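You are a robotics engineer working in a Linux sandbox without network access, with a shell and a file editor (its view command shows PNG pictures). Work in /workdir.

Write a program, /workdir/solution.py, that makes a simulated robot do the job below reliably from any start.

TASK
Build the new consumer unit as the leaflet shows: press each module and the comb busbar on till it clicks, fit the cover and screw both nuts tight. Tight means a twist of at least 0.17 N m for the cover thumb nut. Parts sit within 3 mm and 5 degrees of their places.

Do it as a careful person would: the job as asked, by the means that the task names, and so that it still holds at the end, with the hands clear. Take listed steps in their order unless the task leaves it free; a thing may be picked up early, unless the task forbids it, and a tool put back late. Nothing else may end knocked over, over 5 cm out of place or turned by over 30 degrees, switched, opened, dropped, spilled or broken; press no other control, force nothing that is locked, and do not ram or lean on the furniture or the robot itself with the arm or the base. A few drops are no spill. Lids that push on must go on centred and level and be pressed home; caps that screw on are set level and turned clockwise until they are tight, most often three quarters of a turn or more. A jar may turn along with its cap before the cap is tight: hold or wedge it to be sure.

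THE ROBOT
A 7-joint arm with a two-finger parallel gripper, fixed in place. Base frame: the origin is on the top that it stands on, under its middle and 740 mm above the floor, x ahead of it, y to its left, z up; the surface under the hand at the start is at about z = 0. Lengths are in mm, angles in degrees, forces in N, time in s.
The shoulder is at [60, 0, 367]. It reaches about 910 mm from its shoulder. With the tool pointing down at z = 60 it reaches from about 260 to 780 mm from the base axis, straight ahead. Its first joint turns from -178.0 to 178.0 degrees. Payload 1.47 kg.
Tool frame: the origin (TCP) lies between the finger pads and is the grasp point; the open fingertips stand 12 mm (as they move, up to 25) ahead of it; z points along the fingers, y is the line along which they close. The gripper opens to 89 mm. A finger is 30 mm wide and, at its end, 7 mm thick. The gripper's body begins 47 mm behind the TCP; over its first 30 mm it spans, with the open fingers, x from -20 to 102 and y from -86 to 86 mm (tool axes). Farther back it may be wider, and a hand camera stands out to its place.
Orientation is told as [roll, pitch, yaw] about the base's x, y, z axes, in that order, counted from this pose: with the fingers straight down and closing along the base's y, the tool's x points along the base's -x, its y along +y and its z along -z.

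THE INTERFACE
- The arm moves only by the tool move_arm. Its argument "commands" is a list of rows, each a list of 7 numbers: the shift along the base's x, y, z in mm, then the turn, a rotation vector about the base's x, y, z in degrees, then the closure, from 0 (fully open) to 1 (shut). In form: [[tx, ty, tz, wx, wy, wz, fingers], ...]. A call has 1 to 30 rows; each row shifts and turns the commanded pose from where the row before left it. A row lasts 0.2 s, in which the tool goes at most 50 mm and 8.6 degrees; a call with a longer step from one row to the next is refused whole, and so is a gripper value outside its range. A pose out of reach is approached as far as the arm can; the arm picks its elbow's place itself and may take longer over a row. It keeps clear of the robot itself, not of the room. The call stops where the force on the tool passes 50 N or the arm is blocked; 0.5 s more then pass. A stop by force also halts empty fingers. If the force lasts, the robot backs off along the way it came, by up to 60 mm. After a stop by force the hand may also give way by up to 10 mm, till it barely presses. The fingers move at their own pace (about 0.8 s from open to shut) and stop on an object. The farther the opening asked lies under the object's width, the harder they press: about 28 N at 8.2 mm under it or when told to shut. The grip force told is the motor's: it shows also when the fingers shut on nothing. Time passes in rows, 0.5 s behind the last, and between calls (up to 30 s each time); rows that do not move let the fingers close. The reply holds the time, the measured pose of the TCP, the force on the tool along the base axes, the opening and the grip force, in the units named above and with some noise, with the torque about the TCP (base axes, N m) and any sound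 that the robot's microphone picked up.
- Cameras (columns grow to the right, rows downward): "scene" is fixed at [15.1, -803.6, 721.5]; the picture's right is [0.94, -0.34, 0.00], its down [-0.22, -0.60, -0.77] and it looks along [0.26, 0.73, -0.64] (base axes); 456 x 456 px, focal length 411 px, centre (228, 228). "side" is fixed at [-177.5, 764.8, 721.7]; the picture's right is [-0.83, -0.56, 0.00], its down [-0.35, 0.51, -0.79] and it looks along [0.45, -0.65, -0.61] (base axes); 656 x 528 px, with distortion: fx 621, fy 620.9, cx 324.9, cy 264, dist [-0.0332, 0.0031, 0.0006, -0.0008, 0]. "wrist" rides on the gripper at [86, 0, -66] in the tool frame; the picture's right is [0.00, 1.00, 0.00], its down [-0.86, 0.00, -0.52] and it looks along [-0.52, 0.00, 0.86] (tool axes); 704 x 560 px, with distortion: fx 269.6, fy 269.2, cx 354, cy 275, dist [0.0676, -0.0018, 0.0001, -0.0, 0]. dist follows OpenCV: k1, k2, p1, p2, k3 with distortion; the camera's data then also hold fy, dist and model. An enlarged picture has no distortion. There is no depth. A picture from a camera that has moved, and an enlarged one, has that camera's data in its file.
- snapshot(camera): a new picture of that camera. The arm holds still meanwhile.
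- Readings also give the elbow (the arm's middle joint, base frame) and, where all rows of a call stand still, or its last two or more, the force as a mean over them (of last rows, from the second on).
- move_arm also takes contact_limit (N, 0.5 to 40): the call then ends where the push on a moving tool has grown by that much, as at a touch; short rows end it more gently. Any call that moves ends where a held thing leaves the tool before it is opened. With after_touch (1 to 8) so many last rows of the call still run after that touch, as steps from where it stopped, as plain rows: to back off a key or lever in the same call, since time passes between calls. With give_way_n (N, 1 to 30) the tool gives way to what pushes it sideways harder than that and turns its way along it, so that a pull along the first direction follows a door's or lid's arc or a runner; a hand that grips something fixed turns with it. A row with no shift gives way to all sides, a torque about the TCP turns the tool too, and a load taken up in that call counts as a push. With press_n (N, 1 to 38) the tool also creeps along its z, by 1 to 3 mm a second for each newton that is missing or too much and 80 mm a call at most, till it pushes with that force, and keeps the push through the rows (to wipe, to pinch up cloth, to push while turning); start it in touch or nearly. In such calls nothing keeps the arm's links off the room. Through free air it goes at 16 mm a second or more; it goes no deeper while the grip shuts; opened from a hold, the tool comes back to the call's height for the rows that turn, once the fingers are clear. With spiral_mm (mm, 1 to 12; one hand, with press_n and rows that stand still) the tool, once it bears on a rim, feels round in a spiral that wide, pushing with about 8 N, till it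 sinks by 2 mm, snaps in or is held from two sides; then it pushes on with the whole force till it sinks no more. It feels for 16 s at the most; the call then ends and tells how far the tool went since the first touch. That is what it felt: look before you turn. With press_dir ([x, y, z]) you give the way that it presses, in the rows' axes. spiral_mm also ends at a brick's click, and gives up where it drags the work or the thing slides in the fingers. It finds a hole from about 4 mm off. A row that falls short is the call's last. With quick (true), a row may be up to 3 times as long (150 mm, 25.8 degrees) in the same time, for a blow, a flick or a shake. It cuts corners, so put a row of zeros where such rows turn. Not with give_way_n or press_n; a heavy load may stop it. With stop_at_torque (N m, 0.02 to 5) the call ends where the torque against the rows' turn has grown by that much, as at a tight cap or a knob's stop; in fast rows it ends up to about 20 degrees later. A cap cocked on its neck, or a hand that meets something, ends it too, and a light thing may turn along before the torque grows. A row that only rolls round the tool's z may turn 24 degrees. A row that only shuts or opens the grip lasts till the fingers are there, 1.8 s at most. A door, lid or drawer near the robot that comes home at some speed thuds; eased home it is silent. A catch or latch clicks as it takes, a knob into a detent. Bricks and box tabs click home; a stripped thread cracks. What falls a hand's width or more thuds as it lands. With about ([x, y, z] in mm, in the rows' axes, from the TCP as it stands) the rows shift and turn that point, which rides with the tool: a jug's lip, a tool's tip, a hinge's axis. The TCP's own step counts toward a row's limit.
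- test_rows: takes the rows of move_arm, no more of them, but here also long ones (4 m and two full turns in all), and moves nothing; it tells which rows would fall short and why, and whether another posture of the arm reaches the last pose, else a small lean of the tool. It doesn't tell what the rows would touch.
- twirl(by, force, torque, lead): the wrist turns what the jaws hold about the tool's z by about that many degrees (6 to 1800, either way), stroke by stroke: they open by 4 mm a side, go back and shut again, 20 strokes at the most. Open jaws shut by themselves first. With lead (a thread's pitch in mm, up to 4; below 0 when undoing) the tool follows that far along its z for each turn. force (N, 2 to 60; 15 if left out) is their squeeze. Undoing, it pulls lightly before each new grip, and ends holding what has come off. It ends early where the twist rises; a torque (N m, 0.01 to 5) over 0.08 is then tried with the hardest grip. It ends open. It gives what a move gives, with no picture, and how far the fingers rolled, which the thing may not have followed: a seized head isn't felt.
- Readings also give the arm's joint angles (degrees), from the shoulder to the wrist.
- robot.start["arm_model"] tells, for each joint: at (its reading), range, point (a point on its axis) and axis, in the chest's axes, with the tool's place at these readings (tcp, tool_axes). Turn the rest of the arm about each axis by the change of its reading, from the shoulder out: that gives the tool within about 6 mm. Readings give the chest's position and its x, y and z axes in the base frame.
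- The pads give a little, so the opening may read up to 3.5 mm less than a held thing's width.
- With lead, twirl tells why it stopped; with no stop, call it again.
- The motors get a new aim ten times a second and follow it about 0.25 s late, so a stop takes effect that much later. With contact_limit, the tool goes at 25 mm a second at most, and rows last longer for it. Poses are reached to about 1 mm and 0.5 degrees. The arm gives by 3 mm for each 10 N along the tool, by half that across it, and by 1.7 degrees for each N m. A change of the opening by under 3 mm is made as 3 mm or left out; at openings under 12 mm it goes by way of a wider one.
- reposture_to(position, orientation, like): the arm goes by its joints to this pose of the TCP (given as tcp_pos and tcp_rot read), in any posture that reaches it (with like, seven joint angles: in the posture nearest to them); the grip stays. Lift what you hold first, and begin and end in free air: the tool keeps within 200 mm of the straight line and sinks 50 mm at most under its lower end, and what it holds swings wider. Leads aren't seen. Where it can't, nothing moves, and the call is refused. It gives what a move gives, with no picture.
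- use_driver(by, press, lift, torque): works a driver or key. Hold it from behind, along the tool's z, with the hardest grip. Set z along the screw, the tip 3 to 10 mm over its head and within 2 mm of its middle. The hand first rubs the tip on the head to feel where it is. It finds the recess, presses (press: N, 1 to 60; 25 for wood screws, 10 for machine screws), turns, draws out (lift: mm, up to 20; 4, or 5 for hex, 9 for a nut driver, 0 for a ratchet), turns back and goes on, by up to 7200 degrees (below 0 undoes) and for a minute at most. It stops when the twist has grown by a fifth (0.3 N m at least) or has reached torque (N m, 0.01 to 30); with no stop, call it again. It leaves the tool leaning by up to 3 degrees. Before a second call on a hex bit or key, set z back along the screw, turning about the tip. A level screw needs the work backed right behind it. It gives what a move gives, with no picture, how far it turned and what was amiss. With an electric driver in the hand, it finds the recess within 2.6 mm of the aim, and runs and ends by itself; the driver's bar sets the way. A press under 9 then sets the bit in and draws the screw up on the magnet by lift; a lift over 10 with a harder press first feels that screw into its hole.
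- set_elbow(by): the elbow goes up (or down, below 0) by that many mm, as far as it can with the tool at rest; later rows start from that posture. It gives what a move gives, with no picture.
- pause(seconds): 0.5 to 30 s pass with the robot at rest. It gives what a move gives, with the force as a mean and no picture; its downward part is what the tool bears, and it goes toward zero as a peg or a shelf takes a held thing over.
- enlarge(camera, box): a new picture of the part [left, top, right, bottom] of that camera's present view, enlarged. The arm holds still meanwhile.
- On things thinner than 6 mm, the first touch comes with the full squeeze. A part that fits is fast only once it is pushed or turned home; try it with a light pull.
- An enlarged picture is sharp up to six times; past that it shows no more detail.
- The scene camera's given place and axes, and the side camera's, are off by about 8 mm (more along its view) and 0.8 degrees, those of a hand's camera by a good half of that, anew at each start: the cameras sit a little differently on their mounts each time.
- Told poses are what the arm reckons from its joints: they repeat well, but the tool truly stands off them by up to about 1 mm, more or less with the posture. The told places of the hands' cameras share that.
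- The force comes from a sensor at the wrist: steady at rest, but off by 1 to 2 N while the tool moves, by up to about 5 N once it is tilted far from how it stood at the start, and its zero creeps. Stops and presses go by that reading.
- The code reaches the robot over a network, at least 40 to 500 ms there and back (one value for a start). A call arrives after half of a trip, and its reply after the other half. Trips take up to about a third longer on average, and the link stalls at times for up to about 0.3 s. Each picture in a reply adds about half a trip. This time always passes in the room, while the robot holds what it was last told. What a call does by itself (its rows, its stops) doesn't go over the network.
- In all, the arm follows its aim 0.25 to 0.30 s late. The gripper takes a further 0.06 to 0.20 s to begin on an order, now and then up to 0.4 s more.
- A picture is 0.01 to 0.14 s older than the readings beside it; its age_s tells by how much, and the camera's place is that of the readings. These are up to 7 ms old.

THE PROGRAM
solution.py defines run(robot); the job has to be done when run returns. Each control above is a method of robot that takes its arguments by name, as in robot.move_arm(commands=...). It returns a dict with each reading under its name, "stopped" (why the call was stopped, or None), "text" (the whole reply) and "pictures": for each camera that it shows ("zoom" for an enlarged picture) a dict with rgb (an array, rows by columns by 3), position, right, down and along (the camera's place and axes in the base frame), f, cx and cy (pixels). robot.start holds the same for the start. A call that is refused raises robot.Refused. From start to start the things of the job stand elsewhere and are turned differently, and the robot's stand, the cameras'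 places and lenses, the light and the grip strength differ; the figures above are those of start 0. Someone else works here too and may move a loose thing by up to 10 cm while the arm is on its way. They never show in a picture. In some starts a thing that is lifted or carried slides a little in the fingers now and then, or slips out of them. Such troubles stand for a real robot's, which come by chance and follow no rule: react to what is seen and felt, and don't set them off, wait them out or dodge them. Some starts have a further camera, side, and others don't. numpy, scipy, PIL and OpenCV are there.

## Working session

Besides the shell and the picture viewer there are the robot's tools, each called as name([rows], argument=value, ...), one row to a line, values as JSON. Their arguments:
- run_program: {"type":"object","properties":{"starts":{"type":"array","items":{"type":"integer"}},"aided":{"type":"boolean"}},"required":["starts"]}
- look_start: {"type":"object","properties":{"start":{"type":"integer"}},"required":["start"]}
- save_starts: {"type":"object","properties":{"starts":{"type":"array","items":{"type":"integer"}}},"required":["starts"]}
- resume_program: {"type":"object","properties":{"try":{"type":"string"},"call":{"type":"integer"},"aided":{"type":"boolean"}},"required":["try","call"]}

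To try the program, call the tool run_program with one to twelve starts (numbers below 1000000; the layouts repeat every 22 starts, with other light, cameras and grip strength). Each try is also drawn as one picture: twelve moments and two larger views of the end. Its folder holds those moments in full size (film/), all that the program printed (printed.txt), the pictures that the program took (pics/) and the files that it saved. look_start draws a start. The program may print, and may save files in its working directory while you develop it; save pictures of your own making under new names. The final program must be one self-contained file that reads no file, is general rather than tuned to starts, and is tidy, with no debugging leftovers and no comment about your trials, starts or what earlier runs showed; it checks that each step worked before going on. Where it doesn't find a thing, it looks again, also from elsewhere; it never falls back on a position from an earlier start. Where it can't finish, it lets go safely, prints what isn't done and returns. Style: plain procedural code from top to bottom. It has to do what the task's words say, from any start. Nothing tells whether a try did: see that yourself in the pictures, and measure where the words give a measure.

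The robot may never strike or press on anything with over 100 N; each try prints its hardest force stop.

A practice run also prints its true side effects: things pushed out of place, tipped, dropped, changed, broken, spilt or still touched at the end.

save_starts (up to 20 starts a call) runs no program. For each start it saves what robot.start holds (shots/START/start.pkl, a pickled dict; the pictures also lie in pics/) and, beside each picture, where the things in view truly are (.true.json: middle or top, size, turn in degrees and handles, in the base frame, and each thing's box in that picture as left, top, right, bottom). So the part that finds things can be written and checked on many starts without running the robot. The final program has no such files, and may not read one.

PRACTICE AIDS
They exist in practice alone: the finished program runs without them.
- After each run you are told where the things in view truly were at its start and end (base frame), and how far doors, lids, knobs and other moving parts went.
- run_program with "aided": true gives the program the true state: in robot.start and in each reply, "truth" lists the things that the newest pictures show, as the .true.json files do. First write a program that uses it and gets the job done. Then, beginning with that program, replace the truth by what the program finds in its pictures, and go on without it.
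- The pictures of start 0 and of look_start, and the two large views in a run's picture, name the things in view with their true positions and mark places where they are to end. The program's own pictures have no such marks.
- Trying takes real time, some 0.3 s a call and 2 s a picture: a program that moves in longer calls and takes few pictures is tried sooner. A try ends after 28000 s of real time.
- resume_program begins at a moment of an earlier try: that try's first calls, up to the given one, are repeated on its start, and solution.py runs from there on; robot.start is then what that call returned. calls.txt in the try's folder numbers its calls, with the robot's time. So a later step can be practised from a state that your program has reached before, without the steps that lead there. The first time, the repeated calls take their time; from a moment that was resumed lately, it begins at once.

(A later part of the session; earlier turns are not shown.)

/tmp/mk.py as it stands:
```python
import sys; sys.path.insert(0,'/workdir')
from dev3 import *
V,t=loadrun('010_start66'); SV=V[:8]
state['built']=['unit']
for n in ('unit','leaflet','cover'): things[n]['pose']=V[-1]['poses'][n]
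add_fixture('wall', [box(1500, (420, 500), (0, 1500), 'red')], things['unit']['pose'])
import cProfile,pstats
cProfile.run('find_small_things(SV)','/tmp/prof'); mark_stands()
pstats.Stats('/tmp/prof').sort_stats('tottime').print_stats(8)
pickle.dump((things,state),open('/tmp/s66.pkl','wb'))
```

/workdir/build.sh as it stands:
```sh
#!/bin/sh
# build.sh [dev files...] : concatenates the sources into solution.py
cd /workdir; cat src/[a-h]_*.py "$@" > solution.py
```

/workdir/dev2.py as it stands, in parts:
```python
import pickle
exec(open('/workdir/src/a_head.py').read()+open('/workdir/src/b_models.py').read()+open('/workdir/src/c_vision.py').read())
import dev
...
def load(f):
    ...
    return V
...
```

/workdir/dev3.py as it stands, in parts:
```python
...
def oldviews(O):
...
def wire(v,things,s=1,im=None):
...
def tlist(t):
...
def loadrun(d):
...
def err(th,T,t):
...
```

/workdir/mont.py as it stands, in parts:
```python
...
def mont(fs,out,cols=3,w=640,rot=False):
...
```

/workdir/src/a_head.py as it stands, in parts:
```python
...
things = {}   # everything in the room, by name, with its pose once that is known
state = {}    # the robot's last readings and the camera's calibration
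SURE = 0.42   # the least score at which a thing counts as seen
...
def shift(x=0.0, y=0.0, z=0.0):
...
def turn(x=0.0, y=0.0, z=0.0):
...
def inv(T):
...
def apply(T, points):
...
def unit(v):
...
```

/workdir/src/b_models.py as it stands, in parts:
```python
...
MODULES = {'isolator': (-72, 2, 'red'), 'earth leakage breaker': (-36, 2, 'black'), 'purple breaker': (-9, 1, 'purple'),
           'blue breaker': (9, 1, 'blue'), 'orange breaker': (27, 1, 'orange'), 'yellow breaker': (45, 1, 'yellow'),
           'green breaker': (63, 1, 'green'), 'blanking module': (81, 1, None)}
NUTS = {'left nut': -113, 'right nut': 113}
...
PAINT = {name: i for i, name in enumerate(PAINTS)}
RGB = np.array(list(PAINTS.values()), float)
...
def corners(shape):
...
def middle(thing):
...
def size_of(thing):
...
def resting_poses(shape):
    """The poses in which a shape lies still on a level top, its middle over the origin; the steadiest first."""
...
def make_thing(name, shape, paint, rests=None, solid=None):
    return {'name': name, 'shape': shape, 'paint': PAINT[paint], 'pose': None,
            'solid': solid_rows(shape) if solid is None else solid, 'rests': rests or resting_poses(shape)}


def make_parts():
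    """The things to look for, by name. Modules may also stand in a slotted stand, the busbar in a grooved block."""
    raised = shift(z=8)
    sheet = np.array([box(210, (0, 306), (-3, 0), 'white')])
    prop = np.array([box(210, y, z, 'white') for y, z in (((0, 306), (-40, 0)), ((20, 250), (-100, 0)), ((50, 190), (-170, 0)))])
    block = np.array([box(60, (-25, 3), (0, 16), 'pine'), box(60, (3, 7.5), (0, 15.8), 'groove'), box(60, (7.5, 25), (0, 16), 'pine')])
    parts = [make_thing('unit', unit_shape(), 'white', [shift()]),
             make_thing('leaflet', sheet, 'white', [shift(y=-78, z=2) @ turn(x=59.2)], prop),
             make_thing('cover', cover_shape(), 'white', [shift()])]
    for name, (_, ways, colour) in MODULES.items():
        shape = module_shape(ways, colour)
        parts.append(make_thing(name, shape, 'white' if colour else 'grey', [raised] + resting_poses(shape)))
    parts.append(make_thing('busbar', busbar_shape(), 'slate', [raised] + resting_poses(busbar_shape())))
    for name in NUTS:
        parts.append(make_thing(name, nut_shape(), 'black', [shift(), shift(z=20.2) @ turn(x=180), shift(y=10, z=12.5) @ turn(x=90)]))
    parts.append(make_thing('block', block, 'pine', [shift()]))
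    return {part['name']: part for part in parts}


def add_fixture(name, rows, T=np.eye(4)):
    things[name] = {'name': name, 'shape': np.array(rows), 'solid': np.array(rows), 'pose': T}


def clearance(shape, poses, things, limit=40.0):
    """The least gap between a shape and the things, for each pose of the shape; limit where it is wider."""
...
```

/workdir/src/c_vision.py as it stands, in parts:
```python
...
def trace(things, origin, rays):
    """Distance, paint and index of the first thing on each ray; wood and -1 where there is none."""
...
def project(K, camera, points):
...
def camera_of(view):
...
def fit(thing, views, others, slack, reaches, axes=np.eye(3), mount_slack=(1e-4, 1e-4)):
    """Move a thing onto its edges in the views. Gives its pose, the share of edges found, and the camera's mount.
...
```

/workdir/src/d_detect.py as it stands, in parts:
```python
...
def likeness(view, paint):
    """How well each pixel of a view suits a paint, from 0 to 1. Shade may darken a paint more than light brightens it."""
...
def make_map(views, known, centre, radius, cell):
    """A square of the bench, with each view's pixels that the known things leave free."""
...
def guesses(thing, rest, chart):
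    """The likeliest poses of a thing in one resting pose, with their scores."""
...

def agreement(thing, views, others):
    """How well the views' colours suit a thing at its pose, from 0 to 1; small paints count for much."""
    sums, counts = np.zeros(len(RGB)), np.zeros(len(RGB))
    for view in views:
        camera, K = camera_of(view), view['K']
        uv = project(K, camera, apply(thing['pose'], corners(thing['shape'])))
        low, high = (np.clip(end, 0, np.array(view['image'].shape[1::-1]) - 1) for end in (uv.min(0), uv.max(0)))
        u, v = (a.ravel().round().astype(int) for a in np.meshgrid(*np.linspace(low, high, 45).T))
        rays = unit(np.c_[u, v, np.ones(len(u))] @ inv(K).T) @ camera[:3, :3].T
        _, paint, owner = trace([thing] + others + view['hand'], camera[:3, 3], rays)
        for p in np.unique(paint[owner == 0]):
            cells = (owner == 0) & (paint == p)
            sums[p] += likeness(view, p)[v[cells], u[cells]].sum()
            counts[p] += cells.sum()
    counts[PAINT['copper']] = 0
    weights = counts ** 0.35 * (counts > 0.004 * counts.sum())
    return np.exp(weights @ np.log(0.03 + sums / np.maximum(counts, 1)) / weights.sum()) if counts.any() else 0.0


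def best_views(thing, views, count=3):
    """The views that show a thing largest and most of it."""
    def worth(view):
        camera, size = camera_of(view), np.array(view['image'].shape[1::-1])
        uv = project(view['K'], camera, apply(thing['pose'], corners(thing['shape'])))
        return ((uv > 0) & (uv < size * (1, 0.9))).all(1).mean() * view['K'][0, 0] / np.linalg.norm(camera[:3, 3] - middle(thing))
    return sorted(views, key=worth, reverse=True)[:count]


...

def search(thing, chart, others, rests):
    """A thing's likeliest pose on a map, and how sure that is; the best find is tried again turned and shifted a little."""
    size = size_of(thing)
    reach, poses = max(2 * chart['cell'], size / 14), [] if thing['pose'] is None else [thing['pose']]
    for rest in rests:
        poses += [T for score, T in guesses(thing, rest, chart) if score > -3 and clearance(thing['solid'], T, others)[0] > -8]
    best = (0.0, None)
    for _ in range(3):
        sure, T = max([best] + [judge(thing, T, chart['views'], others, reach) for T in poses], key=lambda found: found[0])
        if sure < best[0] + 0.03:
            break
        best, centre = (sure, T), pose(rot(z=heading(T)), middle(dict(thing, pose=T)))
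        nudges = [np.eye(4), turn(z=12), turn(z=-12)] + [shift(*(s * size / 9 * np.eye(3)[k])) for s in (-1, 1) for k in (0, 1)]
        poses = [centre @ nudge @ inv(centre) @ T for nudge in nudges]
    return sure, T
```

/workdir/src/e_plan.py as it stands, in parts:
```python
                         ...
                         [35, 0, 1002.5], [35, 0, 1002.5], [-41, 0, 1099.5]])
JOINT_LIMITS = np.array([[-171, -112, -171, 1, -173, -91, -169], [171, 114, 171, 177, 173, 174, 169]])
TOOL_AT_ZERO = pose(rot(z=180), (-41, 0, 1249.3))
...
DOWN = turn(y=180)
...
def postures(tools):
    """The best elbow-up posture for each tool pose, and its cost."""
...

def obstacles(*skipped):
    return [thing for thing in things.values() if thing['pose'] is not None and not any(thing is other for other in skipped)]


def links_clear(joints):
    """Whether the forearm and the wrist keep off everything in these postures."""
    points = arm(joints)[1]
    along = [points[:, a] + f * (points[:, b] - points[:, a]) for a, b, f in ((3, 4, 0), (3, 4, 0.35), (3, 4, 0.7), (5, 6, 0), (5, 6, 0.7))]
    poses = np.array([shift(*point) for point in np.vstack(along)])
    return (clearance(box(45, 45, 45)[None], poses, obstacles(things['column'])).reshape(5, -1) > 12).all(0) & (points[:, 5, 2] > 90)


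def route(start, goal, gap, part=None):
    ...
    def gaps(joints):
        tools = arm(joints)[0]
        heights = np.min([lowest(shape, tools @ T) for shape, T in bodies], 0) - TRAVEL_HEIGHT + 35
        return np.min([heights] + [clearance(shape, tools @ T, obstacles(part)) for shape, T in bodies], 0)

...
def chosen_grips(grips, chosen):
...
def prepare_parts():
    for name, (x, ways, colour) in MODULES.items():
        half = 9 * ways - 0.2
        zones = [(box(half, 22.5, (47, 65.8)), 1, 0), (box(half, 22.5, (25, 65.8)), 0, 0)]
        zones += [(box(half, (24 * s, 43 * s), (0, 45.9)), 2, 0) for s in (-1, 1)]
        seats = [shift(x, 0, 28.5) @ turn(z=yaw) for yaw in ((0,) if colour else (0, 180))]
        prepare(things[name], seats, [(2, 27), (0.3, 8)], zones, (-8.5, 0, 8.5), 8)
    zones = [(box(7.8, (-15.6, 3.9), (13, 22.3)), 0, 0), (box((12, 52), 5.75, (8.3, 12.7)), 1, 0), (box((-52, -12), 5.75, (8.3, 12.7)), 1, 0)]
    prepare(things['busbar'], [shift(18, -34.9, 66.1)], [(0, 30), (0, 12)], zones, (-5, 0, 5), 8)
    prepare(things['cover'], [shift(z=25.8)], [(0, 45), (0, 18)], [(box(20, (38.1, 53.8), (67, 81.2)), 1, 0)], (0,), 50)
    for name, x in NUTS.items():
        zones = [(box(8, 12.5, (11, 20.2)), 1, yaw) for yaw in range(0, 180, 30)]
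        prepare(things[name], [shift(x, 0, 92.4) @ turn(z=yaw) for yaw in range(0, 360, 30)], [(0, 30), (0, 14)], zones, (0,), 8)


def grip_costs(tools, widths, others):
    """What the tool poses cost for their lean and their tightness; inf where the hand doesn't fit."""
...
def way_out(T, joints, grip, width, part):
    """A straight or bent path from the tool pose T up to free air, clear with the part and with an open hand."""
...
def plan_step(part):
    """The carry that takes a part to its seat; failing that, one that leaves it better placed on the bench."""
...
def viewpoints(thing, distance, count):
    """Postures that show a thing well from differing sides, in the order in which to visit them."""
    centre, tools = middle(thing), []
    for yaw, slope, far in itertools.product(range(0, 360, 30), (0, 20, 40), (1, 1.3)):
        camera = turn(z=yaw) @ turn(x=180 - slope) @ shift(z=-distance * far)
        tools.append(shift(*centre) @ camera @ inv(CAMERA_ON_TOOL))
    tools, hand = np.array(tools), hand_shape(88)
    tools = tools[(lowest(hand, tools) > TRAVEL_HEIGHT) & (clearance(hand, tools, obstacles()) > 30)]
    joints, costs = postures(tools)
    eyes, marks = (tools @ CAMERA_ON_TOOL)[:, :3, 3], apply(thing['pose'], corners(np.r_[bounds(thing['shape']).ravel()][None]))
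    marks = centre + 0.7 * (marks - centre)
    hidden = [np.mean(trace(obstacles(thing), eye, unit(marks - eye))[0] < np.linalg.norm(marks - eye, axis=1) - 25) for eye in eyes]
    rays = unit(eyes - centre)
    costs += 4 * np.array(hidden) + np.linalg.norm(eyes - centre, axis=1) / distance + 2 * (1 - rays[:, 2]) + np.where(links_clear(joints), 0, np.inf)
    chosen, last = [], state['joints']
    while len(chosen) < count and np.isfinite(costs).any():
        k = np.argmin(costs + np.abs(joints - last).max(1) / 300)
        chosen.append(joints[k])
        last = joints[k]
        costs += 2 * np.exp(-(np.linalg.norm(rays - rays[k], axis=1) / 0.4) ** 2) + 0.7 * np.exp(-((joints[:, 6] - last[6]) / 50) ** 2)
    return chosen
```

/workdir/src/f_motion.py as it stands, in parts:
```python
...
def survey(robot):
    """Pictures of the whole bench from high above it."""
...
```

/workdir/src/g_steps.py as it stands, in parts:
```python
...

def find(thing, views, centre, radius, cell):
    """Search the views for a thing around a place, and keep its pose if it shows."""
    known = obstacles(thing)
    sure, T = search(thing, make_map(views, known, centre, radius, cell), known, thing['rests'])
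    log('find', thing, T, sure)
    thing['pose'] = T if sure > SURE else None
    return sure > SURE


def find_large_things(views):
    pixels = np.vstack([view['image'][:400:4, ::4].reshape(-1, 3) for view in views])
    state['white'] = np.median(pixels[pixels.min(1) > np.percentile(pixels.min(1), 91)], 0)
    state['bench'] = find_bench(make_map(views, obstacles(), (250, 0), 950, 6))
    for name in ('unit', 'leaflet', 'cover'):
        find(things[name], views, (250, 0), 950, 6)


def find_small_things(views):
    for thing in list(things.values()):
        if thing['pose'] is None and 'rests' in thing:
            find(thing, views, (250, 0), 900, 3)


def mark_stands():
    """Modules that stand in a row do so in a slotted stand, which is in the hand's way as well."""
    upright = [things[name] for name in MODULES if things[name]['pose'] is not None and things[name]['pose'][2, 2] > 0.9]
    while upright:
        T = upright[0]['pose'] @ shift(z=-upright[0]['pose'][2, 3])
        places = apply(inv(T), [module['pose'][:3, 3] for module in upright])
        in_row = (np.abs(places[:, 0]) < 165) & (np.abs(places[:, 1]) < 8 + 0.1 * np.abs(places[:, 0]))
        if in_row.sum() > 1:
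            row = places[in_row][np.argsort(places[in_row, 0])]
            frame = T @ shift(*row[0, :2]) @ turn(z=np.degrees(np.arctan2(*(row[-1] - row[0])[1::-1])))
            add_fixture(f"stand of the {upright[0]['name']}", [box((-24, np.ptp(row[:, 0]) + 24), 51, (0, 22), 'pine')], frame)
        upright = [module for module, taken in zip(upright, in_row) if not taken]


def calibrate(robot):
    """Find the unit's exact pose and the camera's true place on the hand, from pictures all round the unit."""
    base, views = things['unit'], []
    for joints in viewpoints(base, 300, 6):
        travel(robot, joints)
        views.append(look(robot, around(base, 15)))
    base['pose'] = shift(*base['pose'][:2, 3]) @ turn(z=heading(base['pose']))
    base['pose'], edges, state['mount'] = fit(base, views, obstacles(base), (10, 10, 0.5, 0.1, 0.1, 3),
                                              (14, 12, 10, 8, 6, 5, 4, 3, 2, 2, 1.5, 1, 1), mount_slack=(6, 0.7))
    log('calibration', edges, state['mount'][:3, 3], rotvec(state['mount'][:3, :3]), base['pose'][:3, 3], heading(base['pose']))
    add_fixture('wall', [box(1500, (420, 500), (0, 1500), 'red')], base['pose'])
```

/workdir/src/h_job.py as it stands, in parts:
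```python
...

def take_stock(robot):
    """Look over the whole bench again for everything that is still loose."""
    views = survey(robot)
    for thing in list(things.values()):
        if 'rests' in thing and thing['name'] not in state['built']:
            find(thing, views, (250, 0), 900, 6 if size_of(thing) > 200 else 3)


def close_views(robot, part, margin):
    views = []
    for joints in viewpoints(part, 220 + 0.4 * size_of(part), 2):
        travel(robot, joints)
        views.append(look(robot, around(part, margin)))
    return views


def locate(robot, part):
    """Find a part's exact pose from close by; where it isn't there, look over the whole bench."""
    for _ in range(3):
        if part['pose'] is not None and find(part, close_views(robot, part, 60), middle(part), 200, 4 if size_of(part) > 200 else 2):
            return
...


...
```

```bash
cd /workdir; cat > /tmp/l.py <<'E'
import sys; sys.path.insert(0,'/workdir')
from dev3 import *
s=sys.argv[1]
V,t=loadrun('010_start66'); SV=V[:8]
if s!='66':
    O,tr=pickle.load(open(f'runs/008_start{s}/o.pkl','rb')); SV=oldviews(O); t=tlist(tr)
    for v in SV: v['likeness']={}
state.update(mount=np.eye(4),bench=np.array([[0,0,-1e3]]),built=['unit'])
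out=[]
def log(a,th,T,sure): out.append('%s %s %.2f'%(th['name'][:4],err(th,T,t) if T is not None else None,sure))
import dev3; dev3.log=log
t0=time.time(); find_large_things(SV); print(s,out,'%.0fs'%(time.time()-t0))
E
nproc; for s in 66 44 45 46 47 49 50 55 57 62 63; do echo $s; done | OMP_NUM_THREADS=1 xargs -P4 -n1 python3 /tmp/l.py
```

```text
2
46 ['unit ? 0.43', 'leaf 14/1 0.74', 'cove 8/1 0.63'] 10s
44 ['unit ? 0.47', 'leaf 20/-0 0.78', 'cove 8/0 0.76'] 12s
66 ['unit ? 0.52', 'leaf 23/-0 0.80', 'cove 7/-0 0.69'] 13s
45 ['unit ? 0.40', 'leaf 30/1 0.62', 'cove 11/1 0.64'] 13s
55 ['unit ? 0.49', 'leaf 16/1 0.72', 'cove 11/0 0.62'] 9s
47 ['unit ? 0.30', 'leaf 42/5 0.52', 'cove 7/-0 0.69'] 12s
49 ['unit ? 0.46', 'leaf 141/-180 0.61', 'cove 6/0 0.73'] 11s
50 ['unit ? 0.45', 'leaf 34/173 0.49', 'cove 7/-1 0.69'] 12s
57 ['unit ? 0.49', 'leaf 19/-0 0.73', 'cove 6/-0 0.53'] 9s
62 ['unit ? 0.51', 'leaf 18/-1 0.74', 'cove 6/0 0.66'] 8s
63 ['unit ? 0.49', 'leaf 23/-0 0.69', 'cove 12/1 0.74'] 10s
```

```bash
cd /workdir; python3 - <<'E'
p='src/d_detect.py'; s=open(p).read()
s=s.replace("""        poses += [T for score, T in guesses(thing, rest, chart) if score > -3 and clearance(thing['solid'], T, others)[0] > -8]
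""","""        poses += [T for score, T in guesses(thing, rest, chart) if score > -3 and plausible(thing, T, others)]
""")
s=s.replace("def search(",'''def plausible(thing, T, others):
    """Nothing stands inside another thing, and the leaflet faces the robot."""
    if thing['name'] == 'leaflet' and T[:2, 2] @ T[:2, 3] > 0:
        return False
    return clearance(thing['solid'], T, [other for other in others if 'stand' not in other['name']])[0] > -8


def search(''')
open(p,'w').write(s)
p='src/g_steps.py'; s=open(p).read()
s=s.replace('''def find(thing, views, centre, radius, cell):
    """Search the views for a thing around a place, and keep its pose if it shows."""
    known = obstacles(thing)
    sure, T = search(thing, make_map(views, known, centre, radius, cell), known, thing['rests'])
    log('find', thing, T, sure)
    thing['pose'] = T if sure > SURE else None
    return sure > SURE
''','''def find(thing, views, centre=(250, 0), radius=900, least=SURE):
    """Search the views for a thing around a place, and keep its pose if it shows."""
    known, cell = obstacles(thing), (3 if radius > 400 else 2) * (2 if size_of(thing) > 200 else 1)
    sure, T = search(thing, make_map(views, known, centre, radius, cell), known, thing['rests'])
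    log('find', thing, T, sure)
    thing['pose'] = T if sure > least else None
    return sure > least
''')
s=s.replace("""        find(things[name], views, (250, 0), 950, 6)


def find_small_things(views):
    for thing in list(things.values()):
        if thing['pose'] is None and 'rests' in thing:
            find(thing, views, (250, 0), 900, 3)
""","""        find(things[name], views, least=SURE / 2)


def take_stock(views):
    \"\"\"Search views of the whole bench for everything that is still loose.\"\"\"
    for thing in things.values():
        if 'rests' in thing and thing['name'] not in state['built']:
            find(thing, views)
""")
open(p,'w').write(s)
p='src/h_job.py'; s=open(p).read()
a=s.index("def take_stock"); b=s.index("def close_views")
s=s[:a]+s[b:]
s=s.replace("middle(part), 200, 4 if size_of(part) > 200 else 2)","middle(part), 200)").replace("take_stock(robot)","take_stock(survey(robot))").replace("find_small_things(views)","take_stock(views)")
open(p,'w').write(s)
p='src/b_models.py'; s=open(p).read()
s=s.replace("'white' if colour else 'grey', [raised] + resting_poses(shape)))","'white' if colour else 'grey', [raised] + resting_poses(shape)))")
open(p,'w').write(s)
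E
sed -i 's/find_small_things/take_stock/' /tmp/mk.py; (python3 /tmp/mk.py | head -16; cat > /tmp/a.py <<'E'
import sys; sys.path.insert(0,'/workdir')
from dev3 import *
a,b=pickle.load(open('/tmp/s66.pkl','rb')); things.update(a); state.update(b); prepare_parts()
for n in [*MODULES,'busbar','cover',*NUTS]:
    p=things[n]
    for k in range(3):
        t0=time.time(); pl=plan_step(p); print(n[:6],pl['final'],pl['width'],pl['pick']['gap'],pl['place']['gap'],pl['grip'][:3,3],pl['grip'][:3,2],(p['pose']@pl['grip'])[:3,2],pl['target'][:3,3],'%.1fs'%(time.time()-t0))
        p['pose']=pl['target']
        if pl['final']: break
E
) & for s in 49 50 47; do python3 /tmp/l.py $s; done; wait; python3 /tmp/mk.py >/dev/null; python3 /tmp/a.py
```

```text
49 ['unit ? 0.46', 'leaf 26/0 0.68', 'cove 6/0 0.73'] 6s
50 ['unit ? 0.45', 'leaf 24/-1 0.62', 'cove 7/-1 0.69'] 6s
47 ['unit ? 0.47', 'leaf 23/0 0.77', 'cove 8/-0 0.68'] 6s
find leaflet [ 707.5 -175.   137.9] yaw 90 up [0.  0.9 0.5] 0.87
find cover [439.4 400.2  41.3] yaw -131 up [-0. -0.  1.] 0.71
find isolator [404.3 191.   16.9] yaw -133 up [1. 0. 0.] 0.68
find earth le [ 251.8 -319.8   44.4] yaw -92 up [-0.  0.  1.] 0.62
find purple b [ 255.  -220.3   45. ] yaw -92 up [-0.  0.  1.] 0.6
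find blue bre [205.3 234.8  40.5] yaw -71 up [-0.  0.  1.] 0.55
find orange b [ 249.6 -374.1   44.9] yaw -92 up [-0.  0.  1.] 0.63
find yellow b [158.1 380.   44.3] yaw -72 up [0. 0. 1.] 0.53
find green br [ 253.5 -265.2   44.6] yaw -92 up [-0.  0.  1.] 0.56
find blanking [438.8   4.3  33.1] yaw 175 up [-0.  0.  1.] 0.72
find busbar [ 502.8 -360.9    8.4] yaw -179 up [-0.   0.5  0.9] 0.66
find left nut [ 156.2 -149.9    8.7] yaw -147 up [-0. -0.  1.] 0.62
find right nu [ 279.4 -488.8   10. ] yaw 123 up [-0. -0.  1.] 0.53
find block [ 371.7 -250.3    7.1] yaw -90 up [0. 0. 1.] 0.7
Tue Dec 29 21:49:32 2026    /tmp/prof

isolat False 45.0 65.0 65.0 [18.29  0.   64.9 ] [-1.  0. -0.] [ 0.  0. -1.] [521.56 137.86  17.8 ] 0.2s
isolat False 45.0 65.0 65.0 [19.3  0.  75.7] [-0.71  0.   -0.71] [-0.35 -0.61 -0.71] [540.05 169.91   0.  ] 0.1s
isolat True 45.0 65.0 65.0 [ 0.    0.   72.19] [ 0.  0. -1.] [ 0.  0. -1.] [311.52  72.07  28.35] 0.1s
earth  True 45.0 65.0 65.0 [ 8.5   0.   72.19] [ 0.  0. -1.] [ 0.01  0.01 -1.  ] [311.41  36.07  28.26] 0.1s
purple True 45.0 65.0 65.0 [ 8.5   0.   72.19] [ 0.  0. -1.] [ 0.  0. -1.] [311.33   9.07  28.2 ] 0.1s
blue b True 45.0 65.0 65.0 [ 8.5   0.   72.19] [ 0.  0. -1.] [-0.    0.01 -1.  ] [311.27  -8.93  28.16] 0.1s
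orange True 45.0 65.0 65.0 [ 8.5   0.   72.19] [ 0.  0. -1.] [ 0.01  0.   -1.  ] [311.22 -26.93  28.11] 0.1s
yellow True 45.0 65.0 65.0 [ 8.5   0.   72.19] [ 0.  0. -1.] [ 0.01 -0.   -1.  ] [311.16 -44.93  28.07] 0.1s
green  True 45.0 65.0 65.0 [ 8.5   0.   72.19] [ 0.  0. -1.] [ 0.01  0.01 -1.  ] [311.11 -62.93  28.03] 0.1s
blanki True 45.0 65.0 65.0 [-8.5   0.   72.19] [ 0.  0. -1.] [ 0.01 -0.01 -1.  ] [311.05 -80.93  27.98] 0.1sTraceback (most recent call last):
  File "/tmp/a.py", line 7, in <module>
    t0=time.time(); pl=plan_step(p); print(n[:6],pl['final'],pl['width'],pl['pick']['gap'],pl['place']['gap'],pl['grip'][:3,3],pl['grip'][:3,2],(p['pose']@pl['grip'])[:3,2],pl['target'][:3,3],'%.1fs'%(time.time()-t0))
                       ~~~~~~~~~^^^
  File "all", line 847, in plan_step
RuntimeError: no way to move the busbar
```

```bash
cd /workdir; python3 - <<'E'
p='src/d_detect.py'; s=open(p).read()
a=s.index("def agreement("); b=s.index("def best_views")
s=s[:a]+'''def agreement(thing, views, others):
    """How well the views' colours suit a thing at its pose, from 0 to 1; small paints count for much, a hidden thing for little."""
    sums, counts, shown = np.zeros(len(RGB)), np.zeros(len(RGB)), 0.0
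    for view in views:
        camera, K = camera_of(view), view['K']
        uv = project(K, camera, apply(thing['pose'], corners(thing['shape'])))
        u, v = (a.ravel().round().astype(int) for a in np.meshgrid(*np.linspace(uv.min(0), uv.max(0), 45).T))
        rays = unit(np.c_[u, v, np.ones(len(u))] @ inv(K).T) @ camera[:3, :3].T
        depth, paint, _ = trace([thing], camera[:3, 3], rays)
        seen = np.isfinite(depth) & (u >= 0) & (v >= 0) & (u < view['image'].shape[1]) & (v < view['image'].shape[0])
        seen[seen] = depth[seen] < trace(others + view['hand'], camera[:3, 3], rays[seen])[0]
        shown = max(shown, seen.sum() / max(np.isfinite(depth).sum(), 1))
        for p in np.unique(paint[seen]):
            cells = seen & (paint == p)
            sums[p] += likeness(view, p)[v[cells], u[cells]].sum()
            counts[p] += cells.sum()
    counts[PAINT['copper']] = 0
    weights = counts ** 0.35 * (counts > 0.004 * counts.sum())
    return min(1, 2 * shown) * np.exp(weights @ np.log(0.03 + sums / np.maximum(counts, 1)) / max(weights.sum(), 1))


'''+s[b:]
open(p,'w').write(s)
E
python3 /tmp/mk.py | head -3; python3 /tmp/a.py | tail -5
```

```text
find leaflet [ 707.5 -175.   137.9] yaw 90 up [0.  0.9 0.5] 0.86
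find cover [439.4 400.2  41.3] yaw -131 up [-0. -0.  1.] 0.72
find isolator [404.3 191.   16.9] yaw -133 up [1. 0. 0.] 0.68
blue b True 45.0 65.0 65.0 [ 8.5   0.   72.19] [ 0.  0. -1.] [-0.    0.01 -1.  ] [311.27  -8.93  28.16] 0.1s
orange True 45.0 65.0 65.0 [ 8.5   0.   72.19] [ 0.  0. -1.] [ 0.01  0.   -1.  ] [311.22 -26.93  28.11] 0.1s
yellow True 45.0 65.0 65.0 [ 8.5   0.   72.19] [ 0.  0. -1.] [ 0.01 -0.   -1.  ] [311.16 -44.93  28.07] 0.1s
green  True 45.0 65.0 65.0 [ 8.5   0.   72.19] [ 0.  0. -1.] [ 0.01  0.01 -1.  ] [311.11 -62.93  28.03] 0.1s
blanki True 45.0 65.0 65.0 [-8.5   0.   72.19] [ 0.  0. -1.] [ 0.01 -0.01 -1.  ] [311.05 -80.93  27.98] 0.1sTraceback (most recent call last):
  File "/tmp/a.py", line 7, in <module>
    t0=time.time(); pl=plan_step(p); print(n[:6],pl['final'],pl['width'],pl['pick']['gap'],pl['place']['gap'],pl['grip'][:3,3],pl['grip'][:3,2],(p['pose']@pl['grip'])[:3,2],pl['target'][:3,3],'%.1fs'%(time.time()-t0))
                       ~~~~~~~~~^^^
  File "all", line 849, in plan_step
RuntimeError: no way to move the busbar
```

```bash
cd /workdir; cat > /tmp/b.py <<'E'
import sys; sys.path.insert(0,'/workdir')
from dev3 import *
V,t=loadrun('010_start66'); SV=V[:8]
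a,b=pickle.load(open('/tmp/s66.pkl','rb')); things.update(a); state.update(b)
L=things['leaflet']; bv=best_views(L,SV); print(agreement(L,bv,obstacles(L)))
mont([wire(v,[L,things['unit']]) for v in bv],'v/a.png',3,500)
E
python3 /tmp/b.py
```

```text
0.8662893549306211
```

View /workdir/v/a.png

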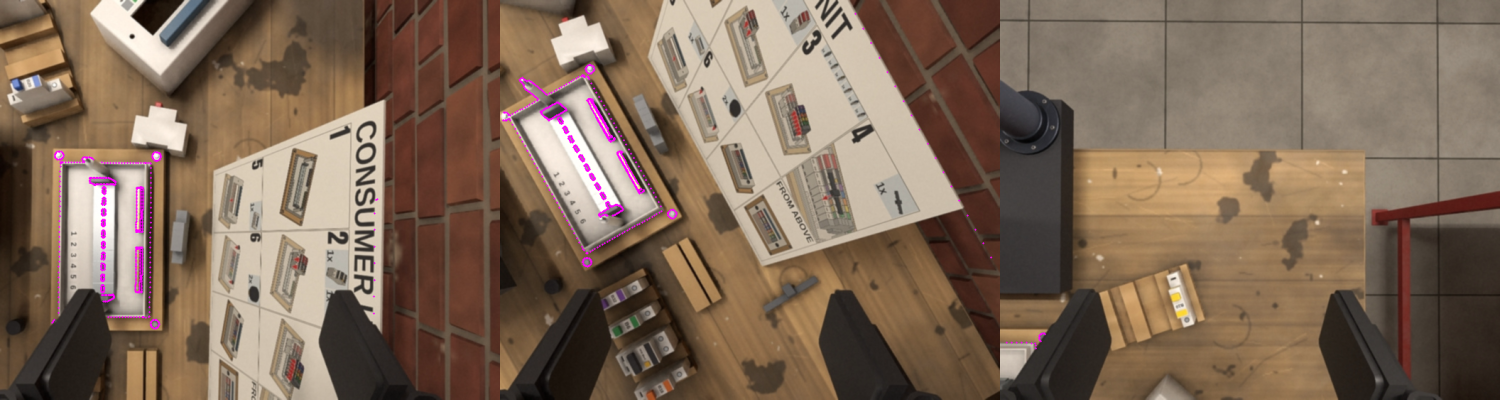

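```bash
cd /workdir; python3 - <<'E'
p='src/d_detect.py'; s=open(p).read()
s=s.replace("""        poses += [T for score, T in guesses(thing, rest, chart) if score > -3 and plausible(thing, T, others)]
    best = (0.0, None)
""","""        poses += [T for score, T in guesses(thing, rest, chart) if score > -3]
    poses, best = [T for T in poses if plausible(thing, T, others)], (0.0, None)
""")
open(p,'w').write(s)
E
python3 /tmp/mk.py | head -3; python3 /tmp/a.py | tail -7; ./build.sh src/z_dev.py
```

```text
find leaflet None 0.0
find cover [439.4 400.2  41.3] yaw -131 up [-0. -0.  1.] 0.72
find isolator [404.3 191.   16.9] yaw -133 up [1. 0. 0.] 0.68
busbar False 15.6 35.6 35.6 [-0.   -0.85 39.64] [ 0.  0. -1.] [ 0.01 -0.48 -0.88] [ 530.3  -250.      0.27] 0.2s
busbar False 15.6 35.6 35.6 [-0.   -0.85 39.64] [ 0.  0. -1.] [-0.48  0.   -0.88] [ 530.3  -220.      0.27] 0.2s
busbar False 15.6 35.6 35.6 [-0.   -0.85 39.64] [ 0.  0. -1.] [-0.48  0.   -0.88] [ 530.3  -220.      0.27] 0.2s
cover True 15.699999999999996 35.699999999999996 23.699999999999996 [ 0.   45.95 94.09] [ 0.  0. -1.] [ 0.  0. -1.] [311.3    0.08  25.48] 0.1s
left n False 25.0 45.0 45.0 [ 0.    5.15 34.8 ] [-0.   -0.26 -0.97] [-0.14  0.22 -0.97] [  90. -430.    0.] 0.2s
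left n True 25.0 45.0 45.0 [ 0.    0.   35.48] [ 0.  0. -1.] [ 0.  0. -1.] [311.57 112.91  92.35] 0.1s
right  True 25.0 45.0 45.0 [ 0.    0.   35.48] [ 0.  0. -1.] [ 0. -0. -1.] [ 310.88 -113.08   91.81] 0.1s
```

```bash
cd /workdir; python3 - <<'E'
p='src/b_models.py'; s=open(p).read()
s=s.replace('''def add_fixture(name, rows, T=np.eye(4)):
    things[name] = {'name': name, 'shape': np.array(rows), 'solid': np.array(rows), 'pose': T}
''','''def add_fixture(name, rows, T=np.eye(4), opaque=True):
    """Add something to keep clear of. One that isn't opaque is a mere zone, which hides nothing in a picture."""
    things[name] = {'name': name, 'shape': np.array(rows), 'solid': np.array(rows), 'pose': T, 'opaque': opaque}


def obstacles(*skipped):
    return [thing for thing in things.values() if thing['pose'] is not None and not any(thing is other for other in skipped)]


def scenery(*skipped):
    return [thing for thing in obstacles(*skipped) if thing['opaque']]
''')
s=s.replace("'paint': PAINT[paint], 'pose': None,","'paint': PAINT[paint], 'pose': None, 'opaque': True,")
open(p,'w').write(s)
p='src/e_plan.py'; s=open(p).read()
a=s.index("def obstacles("); b=s.index("def links_clear")
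s=s[:a]+s[b:]
s=s.replace("trace(obstacles(thing), eye","trace(scenery(thing), eye")
open(p,'w').write(s)
p='src/d_detect.py'; s=open(p).read()
s=s.replace("[other for other in others if 'stand' not in other['name']]","others")
open(p,'w').write(s)
p='src/g_steps.py'; s=open(p).read()
s=s.replace("known, cell = obstacles(thing)","known, cell = scenery(thing)").replace("make_map(views, obstacles(),","make_map(views, scenery(),").replace("fit(base, views, obstacles(base)","fit(base, views, scenery(base)")
s=s.replace("'pine')], frame)","'pine')], frame, False)").replace("'red')], base['pose'])","'red')], base['pose'], False)")
open(p,'w').write(s)
p='src/h_job.py'; s=open(p).read()
s=s.replace("obstacles(part)","scenery(part)")
open(p,'w').write(s)
E
sed -i "s/'red')\], things\['unit'\]\['pose'\])/'red')], things['unit']['pose'],False)/" /tmp/mk.py; python3 /tmp/mk.py | head -1
cat > /tmp/b.py <<'E'
import sys; sys.path.insert(0,'/workdir')
from dev3 import *
a,b=pickle.load(open('/tmp/s66.pkl','rb')); things.update(a); state.update(b); prepare_parts()
for n in MODULES: things[n]['pose']=things['unit']['pose']@things[n]['seats'][0]
p=things['busbar']; g=p['grips']; o=obstacles(p); S=things['unit']['pose']@p['seats'][0]
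g=chosen_grips(g,(g['tool'][:,2,2]<-.99)&(g['width']==p['seating_width']))
c=grip_costs(p['pose']@g['tool'],g['width'],o); d=grip_costs(S@g['tool'],g['width'],o)
for i in range(len(c)):
    T=S@g['tool'][i]; q,e=postures(T[None]); T0=p['pose']@g['tool'][i]; q0,e0=postures(T0[None])
    print(g['tool'][i][:3,3],g['tool'][i][:3,0],c[i],d[i],e0,e,way_out(T0,q0[0],g['tool'][i],g['width'][i],p) is not None,way_out(T,q[0],g['tool'][i],g['width'][i],p) is not None)
E
python3 /tmp/b.py
```

```text
find leaflet [563.2 -90.4 133.2] yaw -91 up [-0.   0.9  0.5] 0.79
[  0.   -10.85  44.14] [0. 1. 0.] inf 0.375437942783064 [0.53] [inf] False False
[ 0.   -5.85 44.14] [0. 1. 0.] inf 0.934877672977384 [0.52] [inf] False False
[ 0.   -0.85 44.14] [0. 1. 0.] inf inf [0.51] [inf] False False
[  0.   -10.85  41.64] [0. 1. 0.] inf 0.37579613455162597 [0.53] [inf] False False
[ 0.   -5.85 41.64] [0. 1. 0.] inf 0.9352358136049983 [0.52] [inf] False False
[ 0.   -0.85 41.64] [0. 1. 0.] inf inf [0.52] [inf] False False
[  0.   -10.85  39.64] [0. 1. 0.] inf 0.482491356391867 [0.53] [inf] False False
[ 0.   -5.85 39.64] [0. 1. 0.] inf 0.9355383804530166 [0.53] [inf] False False
[ 0.   -0.85 39.64] [0. 1. 0.] inf inf [0.52] [inf] False False
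[-0.   -0.85 44.14] [ 0. -1.  0.] inf inf [0.51] [inf] False False
[ 0.   -5.85 44.14] [ 0. -1.  0.] inf 0.934877672977384 [0.52] [inf] False False
[  0.   -10.85  44.14] [ 0. -1.  0.] inf 0.375437942783064 [0.52] [inf] False False
[-0.   -0.85 41.64] [ 0. -1.  0.] inf inf [0.52] [inf] False False
[ 0.   -5.85 41.64] [ 0. -1.  0.] inf 0.9352358136049983 [0.52] [inf] False False
[  0.   -10.85  41.64] [ 0. -1.  0.] inf 0.37579613455162597 [0.53] [inf] False False
[-0.   -0.85 39.64] [ 0. -1.  0.] inf inf [0.52] [inf] False False
[ 0.   -5.85 39.64] [ 0. -1.  0.] inf 0.9355383804530166 [0.53] [inf] False False
[  0.   -10.85  39.64] [ 0. -1.  0.] inf 0.482491356391867 [0.53] [inf] False False
```

```bash
cd /workdir; cat > /tmp/b.py <<'E'
import sys; sys.path.insert(0,'/workdir')
from dev3 import *
s=pickle.load(open('shots/0/start.pkl','rb')); am=s['arm_model']
print([(j['range']) for j in (am['joints'] if 'joints' in am else am.values()) if isinstance(j,dict) and 'range' in j])
for x in (250,262,276,290,310):
  for z in (40,106,200):
    o=[]
    for yaw in (0,10,20,90,160,180):
        T=shift(x,-18,z)@turn(z=yaw)@DOWN; q,e=postures(T[None]); o.append('%.1f'%e[0])
        if yaw==180: print(x,z,o,q[0].round())
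E
python3 /tmp/b.py
```

```text
[]
250 40 ['inf', 'inf', 'inf', '2.3', '2.3', '2.3'] [  15.   18.   -0.  162.  120.    0. -106.]
250 106 ['inf', 'inf', 'inf', 'inf', 'inf', 'inf'] [ -5. -25.  -0. 177.  -0.  20.  -5.]
250 200 ['inf', 'inf', 'inf', 'inf', 'inf', 'inf'] [ -5. -56.  -0. 177.  -0.  56.  -5.]
262 40 ['inf', 'inf', 'inf', 'inf', '2.2', '2.2'] [ 16.  18.  -0. 162. 112.   0. -96.]
262 106 ['inf', 'inf', 'inf', 'inf', 'inf', 'inf'] [ -5. -19.  -0. 177.  -0.  17.  -5.]
262 200 ['inf', 'inf', 'inf', 'inf', 'inf', 'inf'] [ -5. -50.  -0. 177.  -0.  52.  -5.]
276 40 ['inf', '1.8', '1.4', '1.2', '1.2', '1.2'] [ -5.  14.  -0. 176.  -0. -10.  -5.]
276 106 ['inf', 'inf', 'inf', 'inf', 'inf', 'inf'] [ -5. -15.  -0. 177.  -0.  15.  -5.]
276 200 ['inf', '1.5', '1.0', '0.8', '0.8', '0.8'] [ -5. -45.  -0. 176.  -0.  49.  -5.]
290 40 ['inf', '1.7', '1.3', '1.1', '1.1', '1.1'] [ -4.  15.  -0. 173.  -0.  -8.  -4.]
290 106 ['inf', '1.9', '1.4', '1.2', '1.2', '1.2'] [ -4. -11.  -0. 177.  -0.  15.  -4.]
290 200 ['inf', '1.3', '0.8', '0.6', '0.6', '0.6'] [ -4. -40.  -0. 173.  -0.  47.  -4.]
310 40 ['inf', '1.7', '1.2', '1.0', '1.0', '1.0'] [ -4.  16.  -0. 170.  -0.  -5.  -4.]
310 106 ['inf', '1.5', '1.0', '0.8', '0.8', '0.8'] [ -4.  -8.  -0. 173.  -0.  15.  -4.]
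310 200 ['inf', '1.1', '0.6', '0.4', '0.4', '0.4'] [ -4. -34.  -0. 170.  -0.  44.  -4.]
```

```bash
cd /workdir; cat > /tmp/b.py <<'E'
import pickle,glob,json
s=pickle.load(open('shots/0/start.pkl','rb')); am=s['arm_model']
print(json.dumps(am,default=lambda x:x.tolist())[:1500])
E
python3 /tmp/b.py; cat src/kin0.py | head -20
```

```text
{"at": [-99.5, -53.66, 67.53, 125.96, 48.43, 84.35, 129.09], "range": [[-175.0, 175.0], [-116.0, 118.0], [-175.0, 175.0], [-3.0, 181.0], [-175.0, 175.0], [-95.0, 178.0], [-175.0, 175.0]], "point": [[60.0, 0.0, 0.0], [60.0, 0.0, 0.0], [99.0, 232.8, 173.6], [144.8, 213.1, 189.8], [408.5, -18.2, 207.2], [408.5, -18.2, 207.2], [456.6, -77.0, 110.2]], "axis": [[0.0, 0.0, 1.0], [0.9863, -0.1651, 0.0], [0.133, 0.7945, 0.5925], [0.4673, 0.477, -0.7444], [0.6294, -0.7708, -0.0987], [0.7746, 0.6325, 0.0001], [-0.0001, 0.0002, -1.0]], "slides": [false, false, false, false, false, false, false], "tcp": [456.6, -77.0, -39.6], "tool_axes": [[-1.0, -0.0025, 0.0001], [-0.0025, 1.0, 0.0002], [-0.0001, 0.0002, -1.0]]}
import numpy as np, pickle, cv2
from scipy.spatial.transform import Rotation
def rot(v):
    return Rotation.from_rotvec(v, degrees=True).as_matrix()
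def pose(R=np.eye(3), p=(0,0,0)):
    T=np.eye(4); T[:3,:3]=R; T[:3,3]=p; return T
DOWN=np.diag([-1.,1,-1])
JP=np.array([[60,0,367],[60,0,367],[60,0,660],[112.5,0,660],[35,0,1002.5],[35,0,1002.5],[-41,0,1099.5]],float)
JA=np.array([[0,0,1],[0,1,0]]*3+[[0,0,1]],float)
TOOL0=pose(np.diag([-1.,-1,1]),(-41,0,1249.3))
LO=np.array([-175,-116,-175,-3,-175,-95,-175.]);HI=np.array([175,118,175,181,175,178,175.])
def fk(q):
    q=np.atleast_2d(q); n=len(q); R=np.tile(np.eye(3),(n,1,1)); t=np.zeros((n,3)); P=[];A=[]
    for i in range(7):
        P.append(R@JP[i]+t); A.append(R@JA[i])
        R=R@rot(q[:,i,None]*JA[i]); t=P[-1]-R@JP[i]
    T=np.tile(np.eye(4),(n,1,1)); T[:,:3,:3]=R@TOOL0[:3,:3]; T[:,:3,3]=R@TOOL0[:3,3]+t
    return T,np.stack(P,1),np.stack(A,1)
def ik(G,q,it=40):
    q=np.atleast_2d(q).astype(float).copy()
```

```bash
cd /workdir; sed -i 's/\[171, 114, 171, 177, 173, 174, 169\]/[171, 114, 171, 179.5, 173, 174, 169]/; s/zones, (-5, 0, 5), 8)/zones, (-5, 0, 5), 20)/' src/e_plan.py; python3 /tmp/a.py | tail -6; ./build.sh src/z_dev.py
```

```text
purple True 45.0 65.0 65.0 [ 8.5   0.   72.19] [ 0.  0. -1.] [ 0.  0. -1.] [311.33   9.07  28.2 ] 0.1s
blue b True 45.0 65.0 65.0 [ 8.5   0.   72.19] [ 0.  0. -1.] [-0.    0.01 -1.  ] [311.27  -8.93  28.16] 0.1s
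orange True 45.0 65.0 65.0 [ 8.5   0.   72.19] [ 0.  0. -1.] [ 0.01  0.   -1.  ] [311.22 -26.93  28.11] 0.1s
yellow True 45.0 65.0 65.0 [ 8.5   0.   72.19] [ 0.  0. -1.] [ 0.01 -0.   -1.  ] [311.16 -44.93  28.07] 0.1s
green  True 45.0 65.0 65.0 [ 8.5   0.   72.19] [ 0.  0. -1.] [ 0.01  0.01 -1.  ] [311.11 -62.93  28.03] 0.1s
blanki True 45.0 65.0 65.0 [-8.5   0.   72.19] [ 0.  0. -1.] [ 0.01 -0.01 -1.  ] [311.05 -80.93  27.98] 0.1sTraceback (most recent call last):
  File "/tmp/a.py", line 7, in <module>
    t0=time.time(); pl=plan_step(p); print(n[:6],pl['final'],pl['width'],pl['pick']['gap'],pl['place']['gap'],pl['grip'][:3,3],pl['grip'][:3,2],(p['pose']@pl['grip'])[:3,2],pl['target'][:3,3],'%.1fs'%(time.time()-t0))
                       ~~~~~~~~~^^^
  File "all", line 854, in plan_step
RuntimeError: no way to move the busbar
```

run_program(starts=[88], aided=true)

```text
start 88: the program ran to its end; ended at 44 s after 30 calls; force stops 0; side effects: none; picture: runs/011_start88/film.png
truly, at the start (base frame, mm): consumer unit cover middle [438.0, 400.0, 41.0], turned -131.0 degrees; red isolator switch middle [402.0, 190.0, 18.0], turned -21.0 degrees; earth leakage breaker middle [250.0, -319.0, 46.0], turned -92.0 degrees; purple toggle breaker middle [254.0, -220.0, 46.0], turned -92.0 degrees; blue toggle breaker middle [206.0, 234.0, 46.0], turned -71.0 degrees; orange toggle breaker middle [249.0, -373.0, 46.0], turned -92.0 degrees; green toggle breaker middle [252.0, -265.0, 46.0], turned -92.0 degrees; grey blanking module middle [436.0, 5.0, 33.0], turned 175.0 degrees; comb busbar middle [501.0, -359.0, 8.0], turned -179.0 degrees; cover thumb nut middle [278.0, -487.0, 11.0], turned -137.0 degrees; cover thumb nut middle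 [154.0, -150.0, 11.0], turned 132.0 degrees; consumer unit leaflet middle [582.0, -90.0, 133.0], turned -91.0 degrees; slotted stand middle [181.0, 306.0, 11.0], turned -71.0 degrees
truly, at the end (base frame, mm): consumer unit cover middle [438.0, 400.0, 41.0], turned -131.0 degrees; red isolator switch middle [402.0, 190.0, 18.0], turned -21.0 degrees; earth leakage breaker middle [250.0, -319.0, 46.0], turned -92.0 degrees; purple toggle breaker middle [254.0, -220.0, 46.0], turned -92.0 degrees; blue toggle breaker middle [206.0, 234.0, 46.0], turned -71.0 degrees; orange toggle breaker middle [249.0, -373.0, 46.0], turned -92.0 degrees; yellow toggle breaker middle [157.0, 379.0, 46.0], turned -71.0 degrees; green toggle breaker middle [252.0, -265.0, 46.0], turned -92.0 degrees; grey blanking module middle [436.0, 5.0, 33.0], turned 175.0 degrees; comb busbar middle [501.0, -359.0, 8.0], turned -179.0 degrees; cover thumb nut middle [278.0, -487.0, 11.0], turned -137.0 degrees; cover thumb nut middle [154.0, -150.0, 11.0], turned 132.0 degrees; slotted stand middle [181.0, 306.0, 11.0], turned -71.0 degrees; consumer unit leaflet middle [582.0, -90.0, 133.0], turned -91.0 degrees; grooved block middle [370.0, -250.0, 8.0], turned -90.0 degrees; slotted stand middle [251.0, -296.0, 11.0], turned -92.0 degrees
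29.   84. -117.] [ -31.   -1.  -19.  109.   29.   84. -117.]
[12 v4 16s] swing off [ -80.   -1.   -0.  109.   29.   84. -117.] [ -46.   -1.  -35.  109.   29.   84. -116.]
[16 v6 20s] swing off [-140.   -1.   -0.  109.   29.   84. -117.] [-112.   -1.  -29.  109.   29.   84. -116.]
[17 v7 20s] find unit [308.7   2.6  61. ] yaw 90 up [0. 0. 1.] 0.38
[17 v7 20s] find leaflet [563.3 -88.5 143.1] yaw -91 up [-0.   0.9  0.5] 0.78
[17 v7 20s] find cover [437.  401.9  53.7] yaw -131 up [-0. -0.  1.] 0.74
[30 v13 44s] calibration 0.6 [ 0.07 -0.76 12.66] [-0.32  0.09 -0.12] [310.76   0.89  -0.21] 90.04
[30 v13 44s] find leaflet [563.2 -89.3 132.3] yaw -91 up [-0.   0.9  0.5] 0.79
[30 v13 44s] find cover [438.1 400.7  41.6] yaw -131 up [-0. -0.  1.] 0.75
[30 v13 44s] find isolator [402.9 191.5  15.1] yaw 9 up [ 1. -0. -0.] 0.76
[30 v13 44s] find earth le [ 251.4 -319.5   44.6] yaw -91 up [-0.  0.  1.] 0.71
[30 v13 44s] find purple b [ 254.4 -220.1   43.7] yaw -92 up [0. 0. 1.] 0.66
[30 v13 44s] find blue bre [205.5 234.9  41.9] yaw -71 up [-0.  0.  1.] 0.62
[30 v13 44s] find orange b [ 249.5 -373.7   44.7] yaw -92 up [0. 0. 1.] 0.72
[30 v13 44s] find yellow b [156.7 380.3  42.4] yaw -71 up [0. 0. 1.] 0.67
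[30 v13 44s] find green br [ 252.9 -265.    43.9] yaw -92 up [-0.  0.  1.] 0.61
[30 v13 44s] find blanking [437.7   5.3  31.6] yaw 175 up [-0.  0.  1.] 0.79
[30 v13 44s] find busbar [ 502.5 -359.7    8.8] yaw -179 up [-0.   0.5  0.9] 0.64
[30 v13 44s] find left nut [ 279.4 -488.4    8.8] yaw 67 up [-0.  0.  1.] 0.79
[30 v13 44s] find right nu [ 155.3 -150.3    8.2] yaw -57 up [-0. -0.  1.] 0.71
[30 v13 44s] find block [ 371.4 -249.7    5.4] yaw -90 up [0. 0. 1.] 0.74
[30 v13 44s] ===== isolator
Traceback (most recent call last):
  File "solution.py", line 1279, in run
    _run(Spy(robot))
    ~~~~^^^^^^^^^^^^
  File "solution.py", line 1238, in run
    install(robot, things[name])
    ~~~~~~~^^^^^^^^^^^^^^^^^^^^^
  File "solution.py", line 1215, in install
    locate(robot, part)
    ~~~~~~^^^^^^^^^^^^^
  File "solution.py", line 1064, in locate
    if part['pose'] is not None and find(part, close_views(robot, part, 60), middle(part), 200):
                                               ~~~~~~~~~~~^^^^^^^^^^^^^^^^^
  File "solution.py", line 1056, in close_views
    travel(robot, joints)
    ~~~~~~^^^^^^^^^^^^^^^
  File "solution.py", line 940, in travel
    raise RuntimeError('no clear way for the arm')
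RuntimeError: no clear way for the arm

[30 v13 44s] cpu 80.16
```

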